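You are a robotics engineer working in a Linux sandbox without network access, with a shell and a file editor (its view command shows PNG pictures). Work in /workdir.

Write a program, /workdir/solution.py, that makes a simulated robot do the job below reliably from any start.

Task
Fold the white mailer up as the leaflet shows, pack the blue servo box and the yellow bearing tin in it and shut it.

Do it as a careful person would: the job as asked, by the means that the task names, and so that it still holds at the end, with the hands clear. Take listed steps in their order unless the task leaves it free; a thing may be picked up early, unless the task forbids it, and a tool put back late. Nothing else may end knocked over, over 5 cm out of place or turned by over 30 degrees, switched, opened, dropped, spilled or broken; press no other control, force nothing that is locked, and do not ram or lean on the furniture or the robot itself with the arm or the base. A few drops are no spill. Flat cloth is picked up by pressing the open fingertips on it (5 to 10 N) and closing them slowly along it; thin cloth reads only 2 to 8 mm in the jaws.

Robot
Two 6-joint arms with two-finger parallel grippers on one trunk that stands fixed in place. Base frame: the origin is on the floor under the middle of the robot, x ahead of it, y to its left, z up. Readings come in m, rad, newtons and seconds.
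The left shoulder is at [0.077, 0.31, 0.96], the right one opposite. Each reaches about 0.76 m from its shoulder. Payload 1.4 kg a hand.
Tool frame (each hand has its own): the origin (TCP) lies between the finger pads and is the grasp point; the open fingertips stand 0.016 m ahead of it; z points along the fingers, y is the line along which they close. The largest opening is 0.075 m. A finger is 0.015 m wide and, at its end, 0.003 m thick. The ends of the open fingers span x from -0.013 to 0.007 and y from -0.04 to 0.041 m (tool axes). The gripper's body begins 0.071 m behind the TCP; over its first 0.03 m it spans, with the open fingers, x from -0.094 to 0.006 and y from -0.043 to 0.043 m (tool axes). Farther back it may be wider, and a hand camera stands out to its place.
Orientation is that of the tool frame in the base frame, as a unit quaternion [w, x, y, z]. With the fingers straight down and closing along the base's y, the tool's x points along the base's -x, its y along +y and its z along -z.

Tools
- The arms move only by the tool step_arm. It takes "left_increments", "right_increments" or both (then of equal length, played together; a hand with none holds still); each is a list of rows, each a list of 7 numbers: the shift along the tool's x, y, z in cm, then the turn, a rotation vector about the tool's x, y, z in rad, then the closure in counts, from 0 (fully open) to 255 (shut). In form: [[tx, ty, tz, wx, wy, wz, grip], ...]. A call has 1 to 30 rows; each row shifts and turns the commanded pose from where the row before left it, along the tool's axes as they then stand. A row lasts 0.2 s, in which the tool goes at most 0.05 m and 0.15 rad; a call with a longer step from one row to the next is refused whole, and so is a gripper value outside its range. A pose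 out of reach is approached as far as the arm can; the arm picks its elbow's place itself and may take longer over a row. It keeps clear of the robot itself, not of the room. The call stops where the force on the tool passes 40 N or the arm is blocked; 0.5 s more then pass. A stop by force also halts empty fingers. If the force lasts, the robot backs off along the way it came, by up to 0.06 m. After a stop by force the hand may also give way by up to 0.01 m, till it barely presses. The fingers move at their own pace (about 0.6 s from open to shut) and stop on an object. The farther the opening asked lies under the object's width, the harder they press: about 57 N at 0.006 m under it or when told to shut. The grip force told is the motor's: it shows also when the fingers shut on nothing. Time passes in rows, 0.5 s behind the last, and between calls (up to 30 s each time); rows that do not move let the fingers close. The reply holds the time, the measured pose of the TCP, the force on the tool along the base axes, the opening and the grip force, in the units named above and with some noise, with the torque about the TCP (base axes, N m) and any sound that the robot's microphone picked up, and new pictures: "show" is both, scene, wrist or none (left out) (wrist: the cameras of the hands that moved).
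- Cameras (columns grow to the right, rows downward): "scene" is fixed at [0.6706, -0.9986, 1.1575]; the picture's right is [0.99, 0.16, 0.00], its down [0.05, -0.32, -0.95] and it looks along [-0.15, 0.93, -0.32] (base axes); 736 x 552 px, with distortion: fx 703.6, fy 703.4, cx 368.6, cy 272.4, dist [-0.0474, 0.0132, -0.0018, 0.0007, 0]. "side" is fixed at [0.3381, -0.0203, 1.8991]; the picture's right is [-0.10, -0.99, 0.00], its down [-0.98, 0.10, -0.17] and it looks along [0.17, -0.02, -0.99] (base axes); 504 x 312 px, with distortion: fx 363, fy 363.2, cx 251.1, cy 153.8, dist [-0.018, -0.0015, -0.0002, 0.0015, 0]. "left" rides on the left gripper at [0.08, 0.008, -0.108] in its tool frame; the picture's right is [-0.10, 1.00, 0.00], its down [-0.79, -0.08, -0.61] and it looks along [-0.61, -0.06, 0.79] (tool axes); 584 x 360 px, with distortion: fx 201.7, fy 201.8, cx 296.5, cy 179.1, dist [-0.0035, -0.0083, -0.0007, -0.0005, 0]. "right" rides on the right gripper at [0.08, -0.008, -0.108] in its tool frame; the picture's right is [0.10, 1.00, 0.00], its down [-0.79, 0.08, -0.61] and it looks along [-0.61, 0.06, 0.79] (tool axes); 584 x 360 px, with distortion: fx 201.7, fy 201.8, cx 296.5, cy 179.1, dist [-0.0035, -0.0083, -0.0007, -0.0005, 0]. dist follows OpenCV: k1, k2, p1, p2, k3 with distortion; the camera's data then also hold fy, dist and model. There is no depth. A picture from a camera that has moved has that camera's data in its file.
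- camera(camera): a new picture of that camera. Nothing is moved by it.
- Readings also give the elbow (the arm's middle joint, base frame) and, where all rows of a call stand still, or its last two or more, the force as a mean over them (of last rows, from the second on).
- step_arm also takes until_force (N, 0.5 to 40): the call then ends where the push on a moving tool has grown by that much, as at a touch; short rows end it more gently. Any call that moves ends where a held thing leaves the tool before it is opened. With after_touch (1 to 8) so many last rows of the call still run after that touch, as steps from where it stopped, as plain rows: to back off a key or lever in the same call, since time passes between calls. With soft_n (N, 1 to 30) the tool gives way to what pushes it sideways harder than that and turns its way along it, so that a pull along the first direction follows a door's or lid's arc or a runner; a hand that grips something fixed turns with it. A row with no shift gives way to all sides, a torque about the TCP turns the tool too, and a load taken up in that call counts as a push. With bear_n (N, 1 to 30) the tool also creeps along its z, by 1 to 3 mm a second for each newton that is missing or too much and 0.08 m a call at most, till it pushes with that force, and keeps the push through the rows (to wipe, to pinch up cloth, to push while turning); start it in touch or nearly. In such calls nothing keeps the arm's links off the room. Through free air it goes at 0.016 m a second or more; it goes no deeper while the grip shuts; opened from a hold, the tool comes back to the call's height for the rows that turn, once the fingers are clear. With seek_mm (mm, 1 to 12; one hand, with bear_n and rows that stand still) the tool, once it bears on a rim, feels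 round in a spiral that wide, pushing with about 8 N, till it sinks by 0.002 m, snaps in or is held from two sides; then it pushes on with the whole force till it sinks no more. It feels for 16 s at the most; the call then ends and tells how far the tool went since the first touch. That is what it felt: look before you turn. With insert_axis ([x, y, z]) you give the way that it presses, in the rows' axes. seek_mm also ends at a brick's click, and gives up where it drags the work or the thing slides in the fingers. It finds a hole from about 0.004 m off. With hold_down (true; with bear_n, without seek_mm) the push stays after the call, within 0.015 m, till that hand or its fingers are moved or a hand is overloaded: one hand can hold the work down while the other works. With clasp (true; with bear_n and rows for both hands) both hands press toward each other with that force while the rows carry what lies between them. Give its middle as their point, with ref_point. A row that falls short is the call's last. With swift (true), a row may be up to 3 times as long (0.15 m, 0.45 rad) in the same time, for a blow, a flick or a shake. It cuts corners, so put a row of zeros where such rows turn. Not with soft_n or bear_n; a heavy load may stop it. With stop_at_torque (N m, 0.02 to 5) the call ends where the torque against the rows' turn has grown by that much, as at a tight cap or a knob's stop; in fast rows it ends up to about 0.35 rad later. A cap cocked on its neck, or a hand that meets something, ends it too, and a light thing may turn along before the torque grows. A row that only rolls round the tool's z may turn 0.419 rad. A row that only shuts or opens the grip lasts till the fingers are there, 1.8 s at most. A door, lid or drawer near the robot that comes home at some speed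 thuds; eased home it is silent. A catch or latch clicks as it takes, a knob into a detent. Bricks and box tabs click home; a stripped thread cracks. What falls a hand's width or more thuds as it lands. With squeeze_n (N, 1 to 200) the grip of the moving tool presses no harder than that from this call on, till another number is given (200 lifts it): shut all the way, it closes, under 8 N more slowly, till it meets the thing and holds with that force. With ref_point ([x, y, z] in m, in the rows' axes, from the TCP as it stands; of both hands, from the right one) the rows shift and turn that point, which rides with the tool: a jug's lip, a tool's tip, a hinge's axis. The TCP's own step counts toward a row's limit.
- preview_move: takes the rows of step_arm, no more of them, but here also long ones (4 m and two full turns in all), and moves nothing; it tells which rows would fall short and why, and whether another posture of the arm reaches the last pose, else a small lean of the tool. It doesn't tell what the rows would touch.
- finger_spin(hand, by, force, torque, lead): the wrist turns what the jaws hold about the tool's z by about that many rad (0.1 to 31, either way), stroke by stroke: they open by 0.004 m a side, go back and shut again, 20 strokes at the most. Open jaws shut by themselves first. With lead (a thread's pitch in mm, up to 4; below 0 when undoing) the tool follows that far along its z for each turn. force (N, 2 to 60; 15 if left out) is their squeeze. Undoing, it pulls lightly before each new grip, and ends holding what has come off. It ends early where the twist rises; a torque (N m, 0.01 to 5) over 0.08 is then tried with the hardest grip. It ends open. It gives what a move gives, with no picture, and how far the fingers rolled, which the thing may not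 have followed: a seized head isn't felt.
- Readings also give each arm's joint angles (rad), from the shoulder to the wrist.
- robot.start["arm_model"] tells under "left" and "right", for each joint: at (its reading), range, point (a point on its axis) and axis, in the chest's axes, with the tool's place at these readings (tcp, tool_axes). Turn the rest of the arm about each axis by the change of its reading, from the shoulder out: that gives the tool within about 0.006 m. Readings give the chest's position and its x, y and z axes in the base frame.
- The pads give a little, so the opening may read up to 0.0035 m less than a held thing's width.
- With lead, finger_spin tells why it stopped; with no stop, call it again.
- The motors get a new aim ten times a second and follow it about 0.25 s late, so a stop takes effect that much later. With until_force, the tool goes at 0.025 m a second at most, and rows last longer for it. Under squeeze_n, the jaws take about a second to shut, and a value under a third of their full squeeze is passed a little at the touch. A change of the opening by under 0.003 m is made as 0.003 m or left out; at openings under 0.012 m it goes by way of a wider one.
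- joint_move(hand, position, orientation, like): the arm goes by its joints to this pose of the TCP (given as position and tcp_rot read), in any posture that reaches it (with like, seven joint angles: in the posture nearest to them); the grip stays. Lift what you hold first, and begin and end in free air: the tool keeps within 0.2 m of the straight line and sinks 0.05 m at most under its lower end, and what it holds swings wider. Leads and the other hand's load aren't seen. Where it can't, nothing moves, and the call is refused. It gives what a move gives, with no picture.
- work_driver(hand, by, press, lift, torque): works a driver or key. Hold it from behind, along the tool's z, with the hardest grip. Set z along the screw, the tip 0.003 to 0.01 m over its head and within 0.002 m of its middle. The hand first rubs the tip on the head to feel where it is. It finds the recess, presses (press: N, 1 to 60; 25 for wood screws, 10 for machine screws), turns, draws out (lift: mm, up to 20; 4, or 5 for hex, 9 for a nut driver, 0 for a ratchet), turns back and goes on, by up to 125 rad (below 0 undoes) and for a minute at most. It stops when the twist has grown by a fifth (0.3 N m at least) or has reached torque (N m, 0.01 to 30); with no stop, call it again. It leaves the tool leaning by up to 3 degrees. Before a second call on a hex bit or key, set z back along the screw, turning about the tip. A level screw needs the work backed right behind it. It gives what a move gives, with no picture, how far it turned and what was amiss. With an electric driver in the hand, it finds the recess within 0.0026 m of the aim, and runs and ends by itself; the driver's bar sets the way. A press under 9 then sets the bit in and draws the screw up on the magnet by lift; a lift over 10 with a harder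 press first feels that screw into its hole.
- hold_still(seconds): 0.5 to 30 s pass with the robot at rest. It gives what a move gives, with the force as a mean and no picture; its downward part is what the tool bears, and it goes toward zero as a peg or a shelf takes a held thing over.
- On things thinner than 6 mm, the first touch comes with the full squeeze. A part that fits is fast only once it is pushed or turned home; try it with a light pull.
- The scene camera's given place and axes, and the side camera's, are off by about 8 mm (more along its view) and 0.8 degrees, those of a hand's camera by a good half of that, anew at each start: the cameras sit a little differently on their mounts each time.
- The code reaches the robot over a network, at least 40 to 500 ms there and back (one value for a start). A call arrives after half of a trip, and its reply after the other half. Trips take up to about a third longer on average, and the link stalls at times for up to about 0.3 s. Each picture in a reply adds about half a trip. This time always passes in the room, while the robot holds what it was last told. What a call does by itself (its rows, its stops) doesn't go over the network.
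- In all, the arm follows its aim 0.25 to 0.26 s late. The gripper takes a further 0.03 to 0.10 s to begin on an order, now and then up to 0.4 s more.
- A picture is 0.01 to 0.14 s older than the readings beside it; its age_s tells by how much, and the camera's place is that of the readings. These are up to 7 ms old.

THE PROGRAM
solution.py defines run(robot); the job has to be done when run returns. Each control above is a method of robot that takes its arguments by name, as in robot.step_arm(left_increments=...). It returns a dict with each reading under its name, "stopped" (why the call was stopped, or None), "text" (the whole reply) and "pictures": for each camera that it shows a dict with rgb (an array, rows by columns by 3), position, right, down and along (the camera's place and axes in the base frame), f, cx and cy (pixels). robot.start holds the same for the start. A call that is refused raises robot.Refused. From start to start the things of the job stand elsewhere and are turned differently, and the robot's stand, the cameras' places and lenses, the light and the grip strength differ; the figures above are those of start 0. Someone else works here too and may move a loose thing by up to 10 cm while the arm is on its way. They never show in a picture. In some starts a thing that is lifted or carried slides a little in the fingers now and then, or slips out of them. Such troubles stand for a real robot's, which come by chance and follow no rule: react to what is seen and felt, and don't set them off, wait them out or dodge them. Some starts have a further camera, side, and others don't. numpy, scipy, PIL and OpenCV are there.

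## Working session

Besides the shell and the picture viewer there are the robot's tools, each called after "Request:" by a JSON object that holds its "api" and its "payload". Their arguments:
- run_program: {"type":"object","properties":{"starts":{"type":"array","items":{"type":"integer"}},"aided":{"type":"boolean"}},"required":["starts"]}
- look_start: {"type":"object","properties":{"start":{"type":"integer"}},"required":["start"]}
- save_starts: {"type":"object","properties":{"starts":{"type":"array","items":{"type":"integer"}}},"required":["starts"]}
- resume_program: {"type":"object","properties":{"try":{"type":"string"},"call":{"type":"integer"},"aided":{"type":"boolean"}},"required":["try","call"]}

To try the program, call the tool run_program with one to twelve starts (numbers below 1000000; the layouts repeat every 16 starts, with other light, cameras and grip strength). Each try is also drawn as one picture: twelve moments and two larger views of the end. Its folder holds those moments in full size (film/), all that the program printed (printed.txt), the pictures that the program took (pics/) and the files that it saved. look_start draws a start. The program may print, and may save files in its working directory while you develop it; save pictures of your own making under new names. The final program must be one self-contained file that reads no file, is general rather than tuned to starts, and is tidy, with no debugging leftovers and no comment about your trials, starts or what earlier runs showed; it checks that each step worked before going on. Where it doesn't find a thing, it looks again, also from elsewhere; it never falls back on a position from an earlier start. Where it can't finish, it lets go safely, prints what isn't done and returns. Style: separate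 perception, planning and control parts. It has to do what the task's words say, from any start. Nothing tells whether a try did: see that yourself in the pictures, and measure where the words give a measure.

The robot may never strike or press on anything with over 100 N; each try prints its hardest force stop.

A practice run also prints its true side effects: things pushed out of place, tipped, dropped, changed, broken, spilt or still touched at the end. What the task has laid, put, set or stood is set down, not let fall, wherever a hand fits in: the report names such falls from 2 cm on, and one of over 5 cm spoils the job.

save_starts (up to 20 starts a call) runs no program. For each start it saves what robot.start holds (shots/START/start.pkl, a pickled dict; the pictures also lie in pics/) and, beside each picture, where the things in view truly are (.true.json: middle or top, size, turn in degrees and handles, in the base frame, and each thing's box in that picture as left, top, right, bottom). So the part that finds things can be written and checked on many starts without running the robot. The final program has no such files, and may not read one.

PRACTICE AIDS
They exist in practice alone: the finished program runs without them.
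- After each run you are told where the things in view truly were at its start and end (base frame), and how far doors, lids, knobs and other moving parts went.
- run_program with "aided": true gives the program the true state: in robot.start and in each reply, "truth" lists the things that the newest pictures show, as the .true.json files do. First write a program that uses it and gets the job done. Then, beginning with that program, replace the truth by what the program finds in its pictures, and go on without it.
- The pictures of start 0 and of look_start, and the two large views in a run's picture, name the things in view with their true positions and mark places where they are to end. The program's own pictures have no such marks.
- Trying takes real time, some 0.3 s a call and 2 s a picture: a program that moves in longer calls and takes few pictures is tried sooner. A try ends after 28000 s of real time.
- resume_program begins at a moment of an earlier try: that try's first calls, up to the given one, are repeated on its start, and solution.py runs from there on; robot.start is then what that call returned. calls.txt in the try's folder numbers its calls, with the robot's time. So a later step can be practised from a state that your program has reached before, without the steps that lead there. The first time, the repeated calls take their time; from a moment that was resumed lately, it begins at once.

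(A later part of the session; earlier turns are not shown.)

```bash
cd /workdir; cat src/10_geometry.py src/20_arm.py src/30_mailer.py
```

```text
import re
from contextlib import suppress

import cv2
import numpy as np
from scipy.ndimage import gaussian_filter, map_coordinates
from scipy.optimize import least_squares, linprog
from scipy.spatial.transform import Rotation

# ======================================================================================
# Geometry
# ======================================================================================

rad, deg = np.radians, np.degrees
HANDS = ("left", "right")
SIDE = {"left": -1, "right": 1}
OTHER = {"left": "right", "right": "left"}
TABLE_Z = 0.74


class Unfinished(Exception):
    """The job cannot go on; the message says what is not done."""


class Hindered(Exception):
    """A move was stopped or cannot be made; the step may be tried anew."""


def mm(*values):
    return np.array(values, float) / 1000


def unit(v):
    v = np.asarray(v, float)
    return v / np.linalg.norm(v)


def wrap(angle):
    return (angle + np.pi) % (2 * np.pi) - np.pi


def rot_x(a):
    c, s = np.cos(a), np.sin(a)
    return np.array([[1, 0, 0], [0, c, -s], [0, s, c]])


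def rot_y(a):
    c, s = np.cos(a), np.sin(a)
    return np.array([[c, 0, s], [0, 1, 0], [-s, 0, c]])


def rot_z(a):
    c, s = np.cos(a), np.sin(a)
    return np.array([[c, -s, 0], [s, c, 0], [0, 0, 1]])


def rot_exp(w):
    return cv2.Rodrigues(np.array(w, float))[0]


def rot_log(R):
    return Rotation.from_matrix(R).as_rotvec()


def pose(p=(0, 0, 0), R=None):
    """A 4 x 4 rigid transform."""
    T = np.eye(4)
    T[:3, 3] = p
    if R is not None:
        T[:3, :3] = R
    return T


def nudge(v):
    """The small transform given by a shift and a rotation vector."""
    return pose(v[:3], rot_exp(v[3:]))


def inverse(T):
    return pose(-T[:3, :3].T @ T[:3, 3], T[:3, :3].T)


def apply(T, points):
    return np.asarray(points) @ T[:3, :3].T + T[:3, 3]


def on_table(x, y, yaw):
    return pose((x, y, TABLE_Z), rot_z(yaw))


def yaw_of(T):
    return np.arctan2(T[1, 0], T[0, 0])


def gap(A, B):
    """Distance and angle between two poses."""
    return np.linalg.norm(A[:3, 3] - B[:3, 3]), np.linalg.norm(rot_log(A[:3, :3].T @ B[:3, :3]))


def blend(A, B, t):
    turn = rot_exp(t * rot_log(A[:3, :3].T @ B[:3, :3]))
    return pose(A[:3, 3] + t * (B[:3, 3] - A[:3, 3]), A[:3, :3] @ turn)


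def attitude(fingers, camera_side):
    """Tool axes from the way the fingers point and the side that the camera is on."""
    z = unit(fingers)
    x = unit(np.asarray(camera_side, float) - z * (z @ camera_side))
    return np.column_stack([x, np.cross(z, x), z])


# ======================================================================================
# Arm model
# ======================================================================================

DOWN = np.diag([-1.0, 1.0, -1.0])
JOINT_LOW = np.array([-2.583, -1.536, 0.39, -1.536, 0.035, -2.059])
JOINT_HIGH = np.array([3.019, 2.059, 3.054, 1.536, 3.107, 2.059])
JOINT_STIFFNESS = np.array([80.0, 80.0, 80.0, 10.0, 10.0, 10.0])
JOINT_FLEX = np.array([0.002, 0.002, 0.001, 0.008, 0.01, 0.008])
JOINT_FRICTION = rad(np.array([0.25, 0.65, 0.45, 0.4, 0.35, 0.35]))
UPPER_ARM, FOREARM, FOREARM_BEND = 0.264, np.hypot(0.245, 0.06), np.arctan2(0.06, 0.245)
WRIST_LINK = 0.074
WRIST_TO_TCP = mm(44, 0, 166.3)
TIP = mm(0, 0, 16)
OPENING = 0.075


def arm_root(hand):
    return np.array([0.06, -0.3 * SIDE[hand], 0.96])


def arm_chain(hand, q):
    """The TCP's pose, and a point on and the direction of each joint's axis."""
    s, root = SIDE[hand], arm_root(hand)
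    R1 = rot_z(s * q[0])
    shoulder = root + 0.02 * R1[:, 0]
    elbow = shoulder + UPPER_ARM * (R1 @ rot_y(q[1]))[:, 2]
    wrist = elbow + FOREARM * (R1 @ rot_y(q[1] + q[2] - FOREARM_BEND))[:, 2]
    R4 = R1 @ rot_y(q[1] + q[2] + q[3] - np.pi)
    centre = wrist - WRIST_LINK * R4[:, 2]
    R5 = R4 @ rot_x(-s * (q[4] - np.pi / 2))
    R = R5 @ rot_z(-s * q[5]) @ DOWN
    points = np.array([root, shoulder, elbow, wrist, centre, centre])
    axes = np.array([[0, 0, s], R1[:, 1], R1[:, 1], R1[:, 1], -s * R4[:, 0], -s * R5[:, 2]])
    return pose(centre + R @ WRIST_TO_TCP, R), points, axes


def forward(hand, q):
    return arm_chain(hand, q)[0]


def backward(hand, T):
    """Joint angles for a pose of the TCP; beyond reach the arm is stretched toward it."""
    s = SIDE[hand]
    centre = T[:3, 3] - T[:3, :3] @ WRIST_TO_TCP - arm_root(hand)
    swing = np.arctan2(centre[1], centre[0])
    M = rot_z(-swing) @ T[:3, :3] @ DOWN
    pitch, roll = np.arctan2(M[0, 2], M[2, 2]), np.arctan2(M[1, 0], M[1, 1])
    lean = -np.arcsin(np.clip(M[1, 2], -1, 1))
    r = np.hypot(centre[0], centre[1]) - 0.02 + WRIST_LINK * np.sin(pitch)
    z = centre[2] + WRIST_LINK * np.cos(pitch)
    cosine = (r * r + z * z - UPPER_ARM**2 - FOREARM**2) / (2 * UPPER_ARM * FOREARM)
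    bend = np.arccos(np.clip(cosine, -1, 1))
    q2 = np.arctan2(r, z) - np.arctan2(FOREARM * np.sin(bend), UPPER_ARM + FOREARM * np.cos(bend))
    q3 = bend + FOREARM_BEND
    return np.array([s * swing, q2, q3, pitch + np.pi - q2 - q3, np.pi / 2 - s * lean, -s * roll])


def joint_room(q):
    """The least distance of any joint from its end."""
    return min((q - JOINT_LOW).min(), (JOINT_HIGH - q).min())


def joint_load(hand, q, force, torque):
    """The joint torques that exert a force with the fingertips, and a torque about them."""
    tool, points, axes = arm_chain(hand, q)
    return np.cross(axes, apply(tool, TIP) - points) @ force + axes @ torque


def weight_load(hand, q):
    """The joint torques from the arm's own weight."""
    T, points, axes = arm_chain(hand, q)
    masses = np.array([1.47, 0.98, 0.47, 0.4, 0.6])
    centres = np.array([(points[1] + points[2]) / 2, (points[2] + points[3]) / 2,
                        0.3 * points[3] + 0.7 * points[4],
                        points[4] + 0.03 * T[:3, 2], points[4] + 0.09 * T[:3, 2]])
    borne = np.arange(1, 6)[None, :] >= np.arange(6)[:, None]
    moment = ((centres[None] - points[:, None]) * (borne * masses)[..., None]).sum(1)
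    return 9.81 * (axes[:, 1] * moment[:, 0] - axes[:, 0] * moment[:, 1])


class ArmModel:
    """Where a hand and its camera truly are for given motor readings.

    The errors are rows of six: joint offsets, sag per newton metre, gain, the play in
    the gears, the place of the arm's root, and the camera's seat on the hand.
    """

    SPREAD = np.array([[0.03] * 6,
                       [0.001, 0.002, 0.002, 0.015, 0.015, 0.001],
                       [0.006] * 6,
                       [0.002, 0.001, 0.001, 0.001, 0.001, 0.001],
                       [0.004] * 3 + [0.004] * 3,
                       [0.007] * 3 + [0.008] * 3])
    MIDDLE = np.array([0.6, 1.0, 1.3, 0.9, np.pi / 2, 0.0])

    def __init__(self, hand, seat):
        self.hand, self.seat = hand, seat
        self.errors = np.zeros((6, 6))

    def _joint_error(self, q, heading, load=None):
        offset, sag, gain, play = self.errors[:4]
        load = weight_load(self.hand, q) if load is None else load
        return offset + sag * load + gain * (q - self.MIDDLE) + play * heading

    def _root(self):
        root = pose(arm_root(self.hand))
        return root @ nudge(self.errors[4]) @ inverse(root)

    def tool(self, q, heading=0.0, load=None):
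        return self._root() @ forward(self.hand, q + self._joint_error(q, heading, load))

    def camera_in_tool(self):
        return pose(self.errors[5, :3]) @ self.seat @ pose(R=rot_exp(self.errors[5, 3:]))

    def joints(self, T, heading=0.0):
        """The motor readings at which the TCP truly has this pose."""
        wanted = backward(self.hand, inverse(self._root()) @ T)
        q = wanted - self.errors[0]
        return wanted - self._joint_error(q, heading)

    def within_reach(self, T):
        """The pose itself or, past a joint's end, the nearest one with the fingertips in place."""
        q, low, high = self.joints(T), JOINT_LOW + 0.02, JOINT_HIGH - 0.02
        if joint_room(q) > 0.02:
            return T

        def misfit(q):
            near = self.tool(q)
            return np.concatenate([30 * (apply(near, TIP) - apply(T, TIP)), rot_log(near[:3, :3].T @ T[:3, :3])])

        start = np.clip(q, low + 0.001, high - 0.001)
        return self.tool(least_squares(misfit, start, bounds=(low, high), max_nfev=15).x)


# ======================================================================================
# The mailer: its die line in mm, from the middle of the floor, x right, y toward the lid
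# ======================================================================================

BOARD = 0.003


def mirrored(outline):
    return [(-x, y) for x, y in outline[::-1]]


def both_halves(half):
    return list(half) + mirrored(half)


def flipped(outline):
    return [(x, -y) for x, y in outline[::-1]]


EAR = [(95, 60.3), (144.7, 60.3), (147.9, 63.5), (147.9, 98.7), (124, 112.3), (95, 114.6)]
WING = [(87.3, 118.7), (101, 122), (112.2, 130.3), (124.7, 143.9), (137.8, 165.2),
        (137.8, 202.2), (87.3, 219.6)]
TUCK = [(83.4, 225.3), (83.4, 258.5), (80.8, 267.5), (73.3, 275.2), (63.5, 277.8)]
NOTCH = [(0, -106), (7.5, -108.5), (11.5, -116.8)]

# name: (parent, a point on the crease, the crease's direction, outline anticlockwise)
PANELS = {
    "floor": (None, None, None, both_halves([(98.3, -56.5), (98.3, 56.5)])),
    "front wall": ("floor", (0, -56.5), (-1, 0),
                   mirrored(NOTCH[1:]) + NOTCH + [(95, -116.8), (95, -56.5), (-95, -56.5),
                                                  (-95, -116.8)]),
    "back wall": ("floor", (0, 56.5), (1, 0), both_halves([(95, 56.5), (95, 115.5)])),
    "lid": ("back wall", (0, 115.5), (1, 0), both_halves([(87.3, 115.5), (87.3, 225.3)])),
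    "tuck flap": ("lid", (0, 225.3), (1, 0), both_halves(TUCK)),
}
for _hand, _s in SIDE.items():
    for _name, _parent, _crease, _outline in (
        ("front ear", "front wall", 95, flipped(EAR)),
        ("back ear", "back wall", 95, EAR),
        ("lid wing", "lid", 87.3, WING),
        ("outer wall", "floor", 98.3, [(98.3, -58.3), (157.3, -58.3), (157.3, 58.3), (98.3, 58.3)]),
        ("wall top", f"{_hand} outer wall", 157.3,
         [(157.3, -54.4), (164.2, -54.4), (164.2, 54.4), (157.3, 54.4)]),
        ("inner wall", f"{_hand} wall top", 164.2,
         [(164.2, -54.4), (222.8, -51.6), (222.8, 51.6), (164.2, 54.4)]),
    ):
        PANELS[f"{_hand} {_name}"] = (_parent, (_s * _crease, 0), (0, -_s),
                                      _outline if _s > 0 else mirrored(_outline))
CREASES = [name for name in PANELS if name != "floor"]
SIDE_CREASES = ("outer wall", "wall top", "inner wall")


def panel_poses(angles):
    """For each panel the transform from the flat blank to its place at these angles (degrees)."""
    poses = {"floor": np.eye(4)}
    for name in CREASES:
        parent, point, direction, _ = PANELS[name]
        hinge = np.append(mm(*point), BOARD / 2)
        R = rot_exp(np.append(direction, 0) * rad(angles.get(name, 0.0)))
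        poses[name] = poses[parent] @ pose(hinge - R @ hinge, R)
    return poses


def blank_mask(x, y):
    """Which of these places (m) the flat blank covers."""
    image = np.zeros((1200, 1200), np.uint8)
    for *_, outline in PANELS.values():
        cv2.fillPoly(image, [np.round(np.array(outline) * 2 + 600).astype(np.int32)], 1)
    return map_coordinates(image, [y * 2000 + 600, x * 2000 + 600], order=0) > 0


def blank_rim(step=4.0):
    """Points on the outer rim of the flat blank's upper face, and their outward normals."""
    points, normals = [], []
    for *_, outline in PANELS.values():
        for a, b in zip(np.array(outline), np.roll(outline, -1, 0)):
            length = np.linalg.norm(b - a)
            count = int(length / step) if length > 9 else 0
            for t in (np.arange(count) + 0.5) / max(count, 1):
                points.append((a + t * (b - a)) / 1000)
                normals.append([(b[1] - a[1]) / length, (a[0] - b[0]) / length])
    points, normals = np.array(points), np.array(normals)
    outside = ~blank_mask(*(points + 0.005 * normals).T)
    at_tab = (abs(points[:, 0]) > 0.22) & (abs(abs(points[:, 1]) - 0.03) < 0.014)
    keep = outside & ~at_tab
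    return (np.column_stack([points[keep], np.full(keep.sum(), BOARD)]),
            np.column_stack([normals[keep], np.zeros(keep.sum())]))


def crease_frame(name, angles):
    """A frame on a crease, in its parent's under side: x along it, y out over the unfolded flap."""
    parent, point, direction, _ = PANELS[name]
    frame = pose(mm(*point, 0), rot_z(np.arctan2(direction[1], direction[0])))
    return panel_poses(angles)[parent] @ frame


class Mailer:
    """The mailer's place on the table, and each crease's angle in degrees."""

    def __init__(self, place, angles=None):
        self.place = place
        self.angles = {**dict.fromkeys(CREASES, 0.0), **(angles or {})}

    def folded(self, angles):
        return Mailer(self.place, {**self.angles, **angles})


class Thing:
    """A thing to pack.

    turns (degrees) leave it alike, grip (mm) is where along it the jaws take it, and slot (mm)
    is its place in the mailer.
    """

    def __init__(self, name, size, turns, grip, slot):
        self.name, self.size, self.turns, self.grip, self.slot = name, size, turns, grip, slot
        self.round = len(turns) > 4


THINGS = (Thing("blue servo box", mm(75, 46, 20), (0, 180), -9, (-33, 3)),
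          Thing("yellow bearing tin", mm(49, 49, 16), range(0, 360, 15), 0, (32, -6)))
```

```bash
cd /workdir; cat src/40_perception.py src/70_survey.py
```

```text
# ======================================================================================
# Perception
# ======================================================================================

class View:
    """A picture with its lens and the camera's pose (x right, y down, z along)."""

    def __init__(self, picture):
        self.rgb = np.ascontiguousarray(picture["rgb"])
        u, _, v = np.linalg.svd(np.array([picture[k] for k in ("right", "down", "along")], float).T)
        self.pose = pose(picture["position"], u @ v)
        self.focal = np.array([picture["f"], picture.get("fy", picture["f"])], float)
        self.centre = np.array([picture["cx"], picture["cy"]], float)
        self.distortion = np.array(picture.get("dist", np.zeros(5)), float)
        self.size = np.array(self.rgb.shape[1::-1])
        colour = self.rgb.astype(np.float32)
        self.grey = gaussian_filter(colour.mean(2), 0.7)
        self.blue = gaussian_filter(np.log(colour[..., 2] + 15), 0.7)
        self.paleness = gaussian_filter(np.log((colour[..., 2] + 8) / (colour[..., 0] + 8)), 1.0)
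        dark = (self.grey < 0.42 * np.percentile(self.grey, 85)).astype(np.uint8)
        self.dark = cv2.morphologyEx(dark, cv2.MORPH_OPEN, np.ones((5, 5), np.uint8))

    def project(self, points, camera=None):
        """Pixels of points; those behind the camera land far outside the picture."""
        camera = self.pose if camera is None else camera
        local = (points - camera[:3, 3]) @ camera[:3, :3]
        depth = np.maximum(local[..., 2], 1e-4)
        x, y = local[..., 0] / depth, local[..., 1] / depth
        k1, k2, p1, p2, k3 = self.distortion
        r2 = np.minimum(x * x + y * y, 1.2 * ((self.size / 2 / self.focal)**2).sum())
        scale = 1 + r2 * (k1 + r2 * (k2 + r2 * k3))
        xc, yc = np.clip(x, -2, 2), np.clip(y, -2, 2)
        bent = np.stack([x * scale + 2 * p1 * xc * yc + p2 * (r2 + 2 * xc * xc),
                         y * scale + p1 * (r2 + 2 * yc * yc) + 2 * p2 * xc * yc], -1)
        return bent * self.focal + self.centre

    def inside(self, pixels, border=3):
        return ((pixels > border) & (pixels < self.size - 1 - border)).all(-1)

    def rays(self, pixels):
        lens = np.array([[self.focal[0], 0, self.centre[0]], [0, self.focal[1], self.centre[1]],
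                         [0, 0, 1]])
        flat = cv2.undistortPoints(np.asarray(pixels, float).reshape(-1, 1, 2), lens,
                                   self.distortion).reshape(-1, 2)
        return np.column_stack([flat, np.ones(len(flat))]) @ self.pose[:3, :3].T

    def on_plane(self, pixels, z):
        rays, eye = self.rays(pixels), self.pose[:3, 3]
        return eye + rays * ((z - eye[2]) / np.minimum(rays[:, 2], -1e-3))[:, None]


def sample(image, pixels, order=1):
    return map_coordinates(image, [pixels[..., 1], pixels[..., 0]], order=order, mode="nearest")


def search_blank(views, near=None):
    """The flat blank's rough place on the table by its shape, and how well it matches."""
    cell, half = 0.004, 75
    centre, reach = ((0.42, 0.0), (80, 110)) if near is None else (near[:2, 3], (36, 36))
    xs, ys = (c + cell * np.arange(-r - half, r + half + 1) for c, r in zip(centre, reach))
    table = np.stack([*np.meshgrid(xs, ys), np.full((len(ys), len(xs)), TABLE_Z + BOARD)], -1)
    evidence = np.zeros(table.shape[:2], np.float32)
    for view in views:
        pixels = view.project(table)
        seen = view.inside(pixels) & (sample(view.dark, pixels, 0) == 0)
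        pale = sample(view.paleness, pixels)
        if seen.sum() > 500:
            wood = np.percentile(pale[seen], 25)
            white = max(np.percentile(pale[seen], 97), wood + 0.2)
            evidence += seen * np.clip((pale - (wood + white) / 2) * 3 / (white - wood), -1, 1)
    evidence = np.clip(evidence, -1, 1).astype(np.float32)
    x, y = np.meshgrid(*[cell * np.arange(-half, half + 1)] * 2)
    mask = blank_mask(x, y).astype(np.float32)
    template = (2 * mask - 1) * np.abs(mask - gaussian_filter(mask, 4))
    template /= np.abs(template).sum()
    yaws = np.arange(-180, 180, 3.0) if near is None else deg(yaw_of(near)) + np.arange(-45, 46, 1.5)
    best = (-1.0, None)
    for yaw in yaws:
        turn = cv2.getRotationMatrix2D((half, half), -yaw, 1)
        scores = cv2.matchTemplate(evidence, cv2.warpAffine(template, turn, template.shape),
                                   cv2.TM_CCORR)
        _, score, _, (i, j) = cv2.minMaxLoc(scores)
        if score > best[0]:
            best = (score, on_table(xs[i + half], ys[j + half], rad(yaw)))
    return best[1], best[0]


RIM, RIM_NORMALS = blank_rim()


def strongest_step(steps, offsets):
    """For each row of a filter's answers the place of its peak, between samples, and its height."""
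    k = np.clip(steps.argmax(1), 1, len(offsets) - 2)
    a, b, c = (steps[np.arange(len(k)), k + d] for d in (-1, 0, 1))
    fraction = np.clip(0.5 * (a - c) / np.minimum(a - 2 * b + c, -1e-9), -1, 1)
    return offsets[k] + fraction * (offsets[1] - offsets[0]), b


class Sighting:
    """A camera's pose in the flat blank's frame, fitted to the rim in one picture."""

    def __init__(self, view, blank):
        start, shift = inverse(blank) @ view.pose, np.zeros(6)
        hidden = cv2.dilate(view.dark, np.ones((7, 7), np.uint8))
        along = np.cross([0, 0, 1], RIM_NORMALS)

        def camera(v):
            return pose(start[:3, 3] + v[:3], rot_exp(v[3:]) @ start[:3, :3])

        self.count = 0
        for radius in (14, 10, 7, 5, 3, 3):
            pixels = view.project(RIM, camera(shift))
            tangent = view.project(RIM + 0.001 * along, camera(shift)) - pixels
            normal = np.column_stack([-tangent[:, 1], tangent[:, 0]])
            normal /= np.linalg.norm(normal, axis=1)[:, None] + 1e-9
            offsets = np.arange(-radius - 0.5, radius + 0.6, 0.5)
            profile = sample(view.paleness if radius > 5 else view.blue,
                             pixels[:, None] + offsets[None, :, None] * normal[:, None])
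            offset, height = strongest_step(profile[:, :-2] - profile[:, 2:], offsets[1:-1])
            found = pixels + offset[:, None] * normal
            use = (height > 0.035) & view.inside(found) & (sample(hidden, found, 0) == 0)
            if use.sum() < 40:
                return

            def misfit(v):
                off = ((view.project(RIM[use], camera(v)) - found[use]) * normal[use]).sum(1)
                return np.concatenate([off, 20 * v[:3], 4 * v[3:]])

            fit = least_squares(misfit, shift, loss="cauchy", f_scale=max(0.5, radius / 5),
                                x_scale=0.01, max_nfev=12)
            shift = fit.x
        close = np.abs(fit.fun[:-6]) < 0.8
        if close.mean() > 0.7:
            self.count = close.sum()
        self.camera = camera(shift)
        self.covariance = 0.35 * np.linalg.inv(fit.jac.T @ fit.jac)

    def misfit(self, camera, slack=0.0):
        """How far another pose of the camera lies from the sighting, in standard deviations."""
        off = np.concatenate([camera[:3, 3] - self.camera[:3, 3],
                              rot_log(camera[:3, :3] @ self.camera[:3, :3].T)])
        spread = self.covariance + np.diag([0.0004 + slack] * 3 + [0.0015 + 3 * slack] * 3)**2
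        return np.linalg.solve(np.linalg.cholesky(spread), off)


FINGERTIP_CORNERS = np.array([mm(6.0, -38.8, 14.0), mm(6.0, 38.8, 14.0)])


def find_fingertips(views, seat):
    """The pixels of the open fingertips, which stay dark in all pictures of a hand's camera."""
    brightest = np.max([v.rgb.mean(2) / np.percentile(v.grey, 85) for v in views], 0)
    found = []
    for u, v in views[0].project(FINGERTIP_CORNERS, seat).astype(int) - 20:
        window = cv2.resize(brightest[v:v + 48, u:u + 41].astype(np.float32), None, fx=5, fy=5,
                            interpolation=cv2.INTER_CUBIC)
        level = (np.percentile(window[-50:], 8) + np.median(window[:60])) / 2
        count, labels, stats, _ = cv2.connectedComponentsWithStats((window < level).astype(np.uint8))
        rows, columns = np.nonzero(labels == 1 + stats[1:, 4].argmax()) if count > 1 else ([0], [0])
        top = np.min(rows)
        if top < 3:
            return None
        found.append([u + (columns[rows < top + 8].mean() + 0.5) / 5 - 0.5, v + top / 5 - 0.5])
    return np.array(found)


def calibrate(arms, records, fingertips, places):
    """Fit the arms' errors and the blank's places to the sightings of the flat blank.

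    A record is (hand, joints, heading, sighting, index into places). Returns the places
    and each record's misfit.
    """
    loads = [weight_load(hand, q) for hand, q, *_ in records]

    def unpack(x):
        for k, hand in enumerate(HANDS):
            arms[hand].errors = x[36 * k:36 * k + 36].reshape(6, 6) * ArmModel.SPREAD
        return [on_table(*v) for v in 0.01 * x[72:].reshape(-1, 3)]

    def sighting_misfits(x):
        blanks = unpack(x)
        seats = {hand: arms[hand].camera_in_tool() for hand in HANDS}
        return [seen.misfit(inverse(blanks[k]) @ arms[hand].tool(q, heading, load) @ seats[hand])
                for (hand, q, heading, seen, k), load in zip(records, loads)]

    def misfit(x):
        parts = sighting_misfits(x)
        for hand, (view, pixels) in fingertips.items():
            seat = arms[hand].camera_in_tool()
            parts.append((view.project(FINGERTIP_CORNERS, seat) - pixels).ravel() / 0.25)
        off = np.concatenate(parts)
        return np.concatenate([off / (1 + (off / 4)**2)**0.25, x[:72]])

    start = np.concatenate([(arms[hand].errors / ArmModel.SPREAD).ravel() for hand in HANDS]
                           + [100 * np.array([*T[:2, 3], yaw_of(T)]) for T in places])
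    x = least_squares(misfit, start, max_nfev=10, ftol=1e-4).x
    return unpack(x), [np.linalg.norm(m) for m in sighting_misfits(x)]


def park_pose(hand):
    return pose((0.25, -0.40 * SIDE[hand], 0.96), DOWN)


def survey_poses(arm, blank, count, start):
    """Varied poses from which a hand's camera sees the blank, each reachable from the last."""
    chance = np.random.default_rng(0)
    middle = apply(blank, mm(0, 30, 0))
    poses, last = [], start
    for _ in range(20000):
        p = middle + [chance.uniform(-0.13, 0.08), chance.uniform(-0.13, 0.13), chance.uniform(0.06, 0.16)]
        bearing = np.arctan2(*(p - arm_root(arm.hand))[1::-1])
        lean, swing = chance.uniform(-45, 20), chance.uniform(-45, 45)
        roll = chance.uniform(20, 95) * (-1)**len(poses)
        tool = pose(p, rot_z(bearing) @ rot_y(rad(lean)) @ rot_x(rad(swing)) @ rot_z(rad(roll)) @ DOWN)
        eye, sight = apply(tool, mm(80, 0, -108)), tool[:3, :3] @ [-0.45, 0, 0.89]
        spot = eye + sight * (TABLE_Z - eye[2]) / min(sight[2], -0.1)
        low = apply(tool, [mm(-95, -70, -55), mm(-95, 70, -55), mm(100, 0, -110)])[:, 2].min()
        if sight[2] > -0.7 or np.linalg.norm(spot - middle) > 0.08 or low < TABLE_Z + 0.06 or p[0] > 0.52:
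            continue
        if ease(arm, [blend(last, tool, t) for t in np.linspace(1, 0.1, 10)]) > 1:
            poses.append(tool)
            last = tool
            if len(poses) == count:
                break
    return poses


def sight_blank(hands):
    """The flat blank's rough place, and the room's cameras' pictures and sightings of it."""
    views = {name: hands.look(name) for name in hands.cameras if name not in HANDS}
    blank, match = search_blank(views.values())
    if match < 0.2:
        blank, match = search_blank([*views.values(), *map(hands.look, HANDS)])
    if match < 0.2:
        raise Unfinished("finding the flat mailer")
    sightings = {name: Sighting(view, search_blank([view], blank)[0]) for name, view in views.items()}
    return blank, views, {name: seen for name, seen in sightings.items() if seen.count}


def has_moved(views, before, after):
    """Whether the blank lies elsewhere in the pictures of the room's cameras."""
    shifts = [np.linalg.norm(views[name].project(RIM, before[name].camera) - views[name].project(RIM, after[name].camera), axis=1).mean()
              for name in before if name in after]
    return max(shifts, default=0) > 1.2


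def look_round(hands, hand, blank):
    """Pictures of the blank from many poses of one hand, with the joints' readings and headings."""
    shots, lags = [], []
    hover = pose((0.33, -0.2 * SIDE[hand], 0.9), DOWN)
    hands.move({hand: hover})
    for tool in survey_poses(hands.arms[hand], blank, 8, hover):
        hands.move({hand: Way(tool, rest=1)})
        shots.append((hands.look(hand), hands.joints(hand), hands.heading[hand].copy()))
        lags.append((backward(hand, hands.command[hand]) - hands.joints(hand)) * hands.heading[hand])
    hands.friction[hand] = (np.median(lags, 0) + JOINT_FRICTION) / 2
    hands.move({hand: [hover, park_pose(hand)]})
    return shots


def survey(hands):
    """Find the flat blank and learn from it where hands and cameras truly are.

    Returns the blank's place and all the pictures taken, with their true poses.
    """
    hands.move({hand: Way(park_pose(hand), OPENING) for hand in HANDS})
    blank, views, sightings = sight_blank(hands)
    places, records, fingertips, shots = [blank], [], {}, {}
    for hand in HANDS:
        for _ in range(3):
            shots[hand], before = look_round(hands, hand, places[-1]), sightings
            blank, views, sightings = sight_blank(hands)
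            if not has_moved(views, before, sightings):
                break
            places.append(blank)
        for view, q, heading in shots[hand]:
            seen = Sighting(view, search_blank([view], places[-1])[0])
            if seen.count:
                records.append((hand, q, heading, seen, len(places) - 1))
        pixels = find_fingertips([view for view, *_ in shots[hand]], hands.arms[hand].seat)
        if pixels is not None:
            fingertips[hand] = (shots[hand][0][0], pixels)
    places, misfits = calibrate(hands.arms, records, fingertips, places)
    note("misfits", np.round(misfits, 1), len(places), list(fingertips), {k: v.count for k, v in sightings.items()})
    hands.recalibrated()
    for name, seen in sightings.items():
        hands.fixed[name] = views[name].pose = places[-1] @ seen.camera
    for hand, arm in hands.arms.items():
        for view, q, heading in shots[hand]:
            view.pose = arm.tool(q, heading) @ arm.camera_in_tool()
    pictures = [view for hand in HANDS for view, *_ in shots[hand]] + [views[name] for name in sightings]
    return places[-1], pictures + [hands.look(hand) for hand in HANDS]
```

```bash
cd /workdir; cat src/50_planning.py src/60_control.py
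```

```text
# ======================================================================================
# Planning
# ======================================================================================

class Way:
    """A point on a hand's way: its true pose, opening (m), and the push (N) and twist (N m) it is to give.

    The step is the longest row (m) on the leg that leads there and rest is rows spent there.
    With a slack (m), the hand goes on only if it has come that near.
    """

    FREE = 0.03

    def __init__(self, tool, opening=None, push=(0, 0, 0), step=FREE, rest=0, slack=None, twist=(0, 0, 0)):
        self.tool, self.opening = tool, opening
        self.push, self.twist = np.asarray(push, float), np.asarray(twist, float)
        self.step, self.rest, self.slack = step, rest, slack


UP = np.array([0.0, 0.0, 1.0])
HAND_CORNERS = np.array([mm(x, y, z) for xs, ys, zs in (((105,), (-20, 20), (-96, -129)),
                                                        ((-94, 8), (-48, 48), (-54, -84)),
                                                        ((-74, -14), (-28, 28), (-120, -160, -200)))
                         for x in xs for y in ys for z in zs])
SHELF_X, SHELF_Z = 0.16, 0.905


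def leaning(bearing, lean, roll=0):
    """Tool axes with the fingers leaning toward a bearing; unrolled, the camera trails (degrees)."""
    return rot_z(rad(bearing)) @ rot_y(-rad(lean)) @ DOWN @ rot_z(rad(roll))


def tip_at(point, R):
    """The tool's pose with the middle of the fingertips at a point."""
    return pose(point - R @ TIP, R)


def tip_drop(R, opening=0.0):
    """How far the fingertips' lowest corner lies under their middle."""
    return 0.0063 * abs(R[2, 0]) + (0.004 + opening / 2) * abs(R[2, 1])


def ease(arm, tools):
    """How freely an arm takes these poses: from 1 on, clear of its joints' ends and the trunk."""
    worst = np.inf
    for tool in tools:
        tool = getattr(tool, "tool", tool)
        corners = apply(tool, HAND_CORNERS)
        body = np.maximum(corners[:, 0] - SHELF_X, corners[:, 2] - SHELF_Z).min()
        worst = min(worst, joint_room(arm.joints(tool)) / 0.08, body / 0.025)
        if worst < 0:
            break
    return worst


def first_free(arm, plans, enough=1.0):
    """The first of these ways that the arm takes freely, else the freest; and its ease."""
    best = (None, -np.inf)
    for plan in plans:
        score = ease(arm, plan)
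        if score > best[1]:
            best = (plan, score)
        if score >= enough:
            break
    return best


# Nooks in the flat blank's rim: a fingertip's place in them, the way out, and the bearings in
# which it can push on the two edges.
NOOKS = [(mm(side * x, y, 0), unit([side * out_x, out_y, 0]), [90 + side * (bearing - 90) for bearing in pushes])
         for side in (1, -1)
         for x, y, out_x, out_y, pushes in ((154, 63, 1, 1, (180, 270)), (154, -63, 1, -1, (180, 90)),
                                            (110, 121, 1, 0.3, (127, 265)), (90, 227, 1, 0.8, (180, 251)))]
NOOKS.append((mm(0, -116, 0), unit([0, -1, 0]), (45, 135)))
CAGES = [(a, b) for a in NOOKS for b in NOOKS
         if a is not b and min(unit(a[0] - b[0]) @ a[1], unit(b[0] - a[0]) @ b[1]) > 0.45]
BLANK_MIDDLE, BLANK_RADIUS = mm(0, 56, 0), 0.13


def cage_effort(cage, start, end):
    """How hard two fingertips in these nooks must push to slide the blank, as a multiple of its friction."""
    pushes = []
    for spot, _, bearings in cage:
        for bearing in rad(np.add.outer(bearings, (-10, 10)).ravel()):
            push = np.array([np.cos(bearing), np.sin(bearing), 0])
            pushes.append([*push[:2], np.cross(spot - BLANK_MIDDLE, push)[2] / BLANK_RADIUS])
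    efforts = []
    for t in (0, 0.45, 0.9):
        step = inverse(blend(start, end, t)) @ blend(start, end, t + 0.1)
        drag = unit([*(apply(step, BLANK_MIDDLE) - BLANK_MIDDLE)[:2], BLANK_RADIUS * yaw_of(step)])
        best = linprog(np.ones(len(pushes)), A_eq=np.transpose(pushes), b_eq=drag)
        efforts.append(best.fun if best.success else np.inf)
    return max(efforts)


def cage_way(start, end, nook, opposite, R):
    """A fingertip goes down into a nook of the blank, takes it along and leaves it."""
    blanks = [blend(start, end, t) for t in np.linspace(0, 1, 7)]
    spots = np.array([apply(T, nook[0]) for T in blanks]) + UP * tip_drop(R)
    inward = np.array([T[:3, :3] @ unit(opposite[0] - nook[0]) for T in blanks])
    onward = np.gradient(spots, axis=0)
    onward /= np.linalg.norm(onward, axis=1)[:, None] + 0.002
    beside = spots[0] + 0.015 * start[:3, :3] @ nook[1]
    leave = 0.007 * end[:3, :3] @ nook[1]

    def at(spot, push=(0, 0, 0), **pace):
        return Way(tip_at(spot, R), 0, push, **pace)

    return [at(beside + 0.06 * UP), at(beside + 0.025 * UP), at(beside, -2 * UP, step=0.008, rest=1),
            at(spots[0], 2.6 * inward[0] - 2 * UP, step=0.006, rest=1),
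            *[at(spots[k], inward[k] + 1.6 * onward[k] - 2 * UP, step=0.012) for k in range(7)],
            at(spots[-1], inward[-1] + 1.6 * onward[-1] - 2 * UP, rest=1),
            at(spots[-1], inward[-1] - 2 * UP), at(spots[-1] + leave + 0.002 * UP, step=0.004),
            at(spots[-1] + 2 * leave + 0.06 * UP, step=0.02)]


def work_place(table, x, before=0.045, behind=0.06):
    """The mailer square before the robot, about x ahead, with so much free table before and behind its middle."""
    xs = np.arange(0.31, 0.47, 0.005)
    needs = [(dx, y) for dx in (-before, behind) for y in (-0.07, 0, 0.07)]
    crowded = sum(np.maximum(0.012 - table.room(np.column_stack([xs + dx, 0 * xs + y])), 0) for dx, y in needs)
    return on_table(xs[np.argmin(10 * crowded + abs(xs - x))], 0, rad(-90))


def sweeps_clear(table, start, end):
    """Whether the blank's far rim meets nothing on its way."""
    rims = np.array([apply(blend(start, end, t), RIM) for t in np.linspace(0, 1, 6)])
    rooms = np.where(rims[..., 0] > 0.5, table.room(rims), 1).min(1)
    return rooms[1:].min() >= min(rooms[0], 0.004) - 0.004


def plan_stroke(arms, blank, end, table, cages):
    """Ways for both hands that slide the blank to a place in one stroke, or None."""
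    choices = []
    for cage in cages:
        spots = np.array([apply(blend(blank, end, t), [nook[0] for nook in cage]) for t in (0, 0.5, 1)])
        across = spots[:, 0] - spots[:, 1]
        reach = max(np.linalg.norm(spots[:, k] - arm_root(hand), axis=1).max() for k, hand in enumerate(HANDS))
        if table.room(spots).min() < 0.02 or (across[:, 1] + 0.25 * abs(across[:, 0])).min() < 0.16 or reach > 0.64:
            continue
        ways, cost = {}, cage_effort(cage, blank, end)
        for hand, nook, opposite, spot in zip(HANDS, cage, cage[::-1], spots[1]):
            if cost < 3.5:
                bearing = deg(np.arctan2(*(spot - arm_root(hand))[1::-1]))
                ways[hand], score = first_free(arms[hand], (
                    cage_way(blank, end, nook, opposite, leaning(bearing, lean, roll * SIDE[hand]))
                    for lean in (0, 7, 14, 20) for roll in (0, 45, -45, 80, -80)), 1.5)
                cost += 10 * (1 + ways[hand][0].tool[2, 2]) if score >= 1 else np.inf
        if cost < 3.5:
            choices.append((cost, ways))
    return min(choices, key=lambda choice: choice[0])[1] if choices else None


def plan_slide(arms, mailer, goal, table):
    """Ways for both hands that slide the blank as far toward a goal as one stroke can; and where it ends."""
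    def remoteness(place):
        distance, turn = gap(place, goal)
        return distance + 0.3 * turn

    blank = mailer.place
    cages = [cage for cage in CAGES if mailer.angles["front wall"] < 8 or min(nook[0][1] for nook in cage) > 0]
    turn = np.clip(wrap(yaw_of(goal) - yaw_of(blank)), -rad(65), rad(65))
    ends = [on_table(*(blank[:2, 3] + shift * (goal[:2, 3] - blank[:2, 3]) + mm(ahead, 0)), yaw_of(blank) + part * turn)
            for part in (1, 0.7, 0.45, 0.25, 0) for shift in (1, 0.5, 0) for ahead in (0, -20, -45, 30)]
    ends = [end for end in ends if remoteness(end) < 0.85 * remoteness(blank) and table.room(apply(end, BLANK_MIDDLE)) > 0.06]
    for end in sorted(ends, key=lambda end: remoteness(end) + (not sweeps_clear(table, blank, end))):
        if ways := plan_stroke(arms, blank, end, table, cages):
            return ways, end
    raise Unfinished("sliding the blank into reach")
# ======================================================================================
# Control
# ======================================================================================

SLIPPED = r"row (\d+).*left the tool"
BARELY_SHORT = r"out of reach.*?row (\d+).*short by 0\.0(0\d*)? m and 0\.0"


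def read_pose(reply, hand):
    w, x, y, z = reply[f"{hand}_tcp_rot"]
    return pose(reply[f"{hand}_position"], Rotation.from_quat([x, y, z, w]).as_matrix())


class Hands:
    """Moves both hands in true poses, making up for the joints' errors and friction."""

    ROWS_PER_CALL = 30

    def __init__(self, robot):
        self.robot, self.reply = robot, robot.start
        self.cameras = list(robot.start["pictures"])
        self.arms, self.command, self.goal, self.aim, self.heading = {}, {}, {}, {}, {}
        for hand in HANDS:
            tool = read_pose(self.reply, hand)
            seat = inverse(tool) @ View(robot.start["pictures"][hand]).pose
            self.arms[hand] = ArmModel(hand, seat)
            self.command[hand] = tool
            self.goal[hand] = Way(tool, self.reply[f"{hand}_gripper_width"])
            self.aim[hand], self.heading[hand] = self.joints(hand), np.zeros(6)
        self.friction = {hand: JOINT_FRICTION.copy() for hand in HANDS}
        self.fixed, self.clicks = {}, 0

    def joints(self, hand):
        return backward(hand, read_pose(self.reply, hand))

    def tool(self, hand):
        """Where the hand truly is."""
        q = self.joints(hand)
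        flex = JOINT_FLEX * joint_load(hand, q, self.goal[hand].push, self.goal[hand].twist)
        return self.arms[hand].tool(q - flex, self.heading[hand])

    def lack(self, hand):
        """The way from the fingertips to their goal."""
        return apply(self.goal[hand].tool, TIP) - apply(self.tool(hand), TIP)

    def width(self, hand):
        return self.reply[f"{hand}_gripper_width"]

    def grips(self, hand, width, slack):
        """Whether the jaws, given time to shut, press on something about this wide."""
        if self.reply[f"{hand}_gripper_force"] < 8 or self.width(hand) > width + slack:
            self.reply = self.robot.hold_still(seconds=1.0)
        return abs(self.width(hand) - width) < slack and self.reply[f"{hand}_gripper_force"] > 3

    def recalibrated(self):
        """Restate the hands' goals after their models have changed."""
        for hand in HANDS:
            self.goal[hand].tool = self.arms[hand].tool(self.aim[hand], self.heading[hand])

    def look(self, camera):
        view = View(self.robot.camera(camera=camera)["pictures"][camera])
        if camera in HANDS:
            view.pose = self.tool(camera) @ self.arms[camera].camera_in_tool()
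        elif camera in self.fixed:
            view.pose = self.fixed[camera]
        return view

    def _rows(self, hand, way):
        """The increments that take the command to one point of a way."""
        arm = self.arms[hand]
        q = arm.joints(way.tool, self.heading[hand])
        self.heading[hand] = np.clip(self.heading[hand] + (q - self.aim[hand]) / 0.002, -1, 1)
        self.aim[hand], self.goal[hand] = q, way
        lead = self.friction[hand] * self.heading[hand]
        lead += joint_load(hand, q, way.push, way.twist) * (1 / JOINT_STIFFNESS + JOINT_FLEX)
        return self._row_to(hand, q + lead)

    def _row_to(self, hand, q):
        target = forward(hand, np.clip(q, JOINT_LOW + 0.003, JOINT_HIGH - 0.003))
        step = inverse(self.command[hand]) @ target
        shift, turn = step[:3, 3], rot_log(step[:3, :3])
        part = min(1, 0.048 / (np.linalg.norm(shift) + 1e-9), 0.145 / (np.linalg.norm(turn) + 1e-9))
        self.command[hand] = self.command[hand] @ nudge(part * np.concatenate([shift, turn]))
        closure = int(round(255 * np.clip(1 - self.goal[hand].opening / OPENING, 0, 1)))
        return [*map(float, 100 * part * shift), *map(float, part * turn), closure]

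    def _send(self, rows, **options):
        self.reply = self.robot.step_arm(**{f"{h}_increments": r for h, r in rows.items()}, **options)
        self.clicks += sum(heard.count("click") for heard in re.findall(r"heard:.*", self.reply["text"]))
        if self.reply["stopped"] or "out of reach" in self.reply["text"]:
            for hand in HANDS if self.reply["stopped"] else rows:
                self.command[hand] = read_pose(self.reply, hand)
                self._yield(hand)
            return False
        return True

    def _yield(self, hand):
        """Let the hand's next way begin where it is."""
        self.aim[hand], self.heading[hand] = self.joints(hand), np.zeros(6)
        self.goal[hand] = Way(self.tool(hand), self.goal[hand].opening)

    def move(self, ways, squeeze=None, carrying=False):
        """Take the hands along their ways together: {hand: a pose, a Way or a list of them}.

        They go on after a pose that was all but reached and, unless they are carrying something,
        when card slips from between the fingers.
        """
        ways = {h: [w if isinstance(w, Way) else Way(w) for w in (v if isinstance(v, list) else [v])]
                for h, v in ways.items()}
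        dense = self._fill_in(ways) if ways else {}
        for hand, way in dense.items():
            for point in way:
                wanted, point.tool = point.tool, self.arms[hand].within_reach(point.tool)
                if gap(wanted, point.tool)[1] > rad(14):
                    raise Hindered(f"the {hand} hand cannot reach its way")
        options = {"squeeze_n": squeeze} if squeeze else {}
        while left := len(next(iter(dense.values()), ())):
            checks = [k + 1 for way in dense.values() for k, point in enumerate(way) if point.slack]
            done, resting = min(left, self.ROWS_PER_CALL, *checks), dict(self.goal)
            rows = {hand: [self._rows(hand, point) for point in way[:done]] for hand, way in dense.items()}
            if not self._send(rows, **options):
                harmless = re.search(BARELY_SHORT, self.reply["text"]) or not carrying and re.search(SLIPPED, self.reply["text"])
                if not harmless:
                    raise Hindered((self.reply["stopped"] or "a pose was out of reach").split(" (the readings")[0])
                done = int(harmless[1])
                dense = {hand: dense[hand] + dense[hand][-1:] if hand in dense else [resting[hand]] * (left + 1)
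                         for hand in HANDS}
            for hand in rows:
                if np.linalg.norm(self.lack(hand)) > (self.goal[hand].slack or 0.035):
                    self._yield(hand)
                    raise Hindered(f"the {hand} hand was held back")
            dense, options = {hand: way[done:] for hand, way in dense.items()}, {}

    def settle(self, *hands):
        """Make up for what the fingertips still lack of their goals along the table."""
        self.move({hand: Way(pose(self.lack(hand) * [1, 1, 0]) @ self.goal[hand].tool, push=self.goal[hand].push, step=0.006, rest=1)
                   for hand in hands})

    def _fill_in(self, ways):
        """The ways with one point for each row."""
        dense = {hand: [self.goal[hand]] for hand in ways}
        for k in range(max(map(len, ways.values()))):
            legs = {h: (dense[h][-1], v[k] if k < len(v) else dense[h][-1]) for h, v in ways.items()}
            paths = {hand: self._path(hand, *leg) for hand, leg in legs.items()}
            count = max(self._row_count(hand, paths[hand], *leg) for hand, leg in legs.items())
            rest = max(v[k].rest for v in ways.values() if k < len(v))
            for hand, (a, b) in legs.items():
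                opening = a.opening if b.opening is None else b.opening
                dense[hand] += [Way(paths[hand](t), opening, a.push + t * (b.push - a.push),
                                    twist=a.twist + t * (b.twist - a.twist))
                                for t in [*(np.arange(1, count + 1) / count)] + [1] * rest]
                dense[hand][-1].slack = b.slack if b is not a else None
        return {hand: way[1:] for hand, way in dense.items()}

    def _path(self, hand, a, b):
        """The poses along a leg: straight where it is slow, else evenly by the joints but no lower."""
        if b.step < Way.FREE:
            return lambda t: blend(a.tool, b.tool, t)
        first, last = backward(hand, a.tool), backward(hand, b.tool)

        def between(t):
            tool, straight = forward(hand, first + t * (last - first)), blend(a.tool, b.tool, t)
            return pose(UP * max(straight[2, 3] - tool[2, 3], 0)) @ tool

        return lambda t: b.tool if t == 1 else between(t)

    @staticmethod
    def _row_count(hand, path, a, b):
        tools = [path(t) for t in np.linspace(0, 1, 5)]
        shift, turn = 4 * np.max([gap(*pair) for pair in zip(tools, tools[1:])], 0)
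        swing = np.abs(backward(hand, b.tool) - backward(hand, a.tool)).max()
        rows = max(shift / b.step, turn / min(0.125, 6 * b.step), swing / 0.125,
                   np.linalg.norm(b.push - a.push) / 6, np.linalg.norm(b.twist - a.twist) / 0.2)
        return max(1, int(np.ceil(rows - 1e-3)))
```

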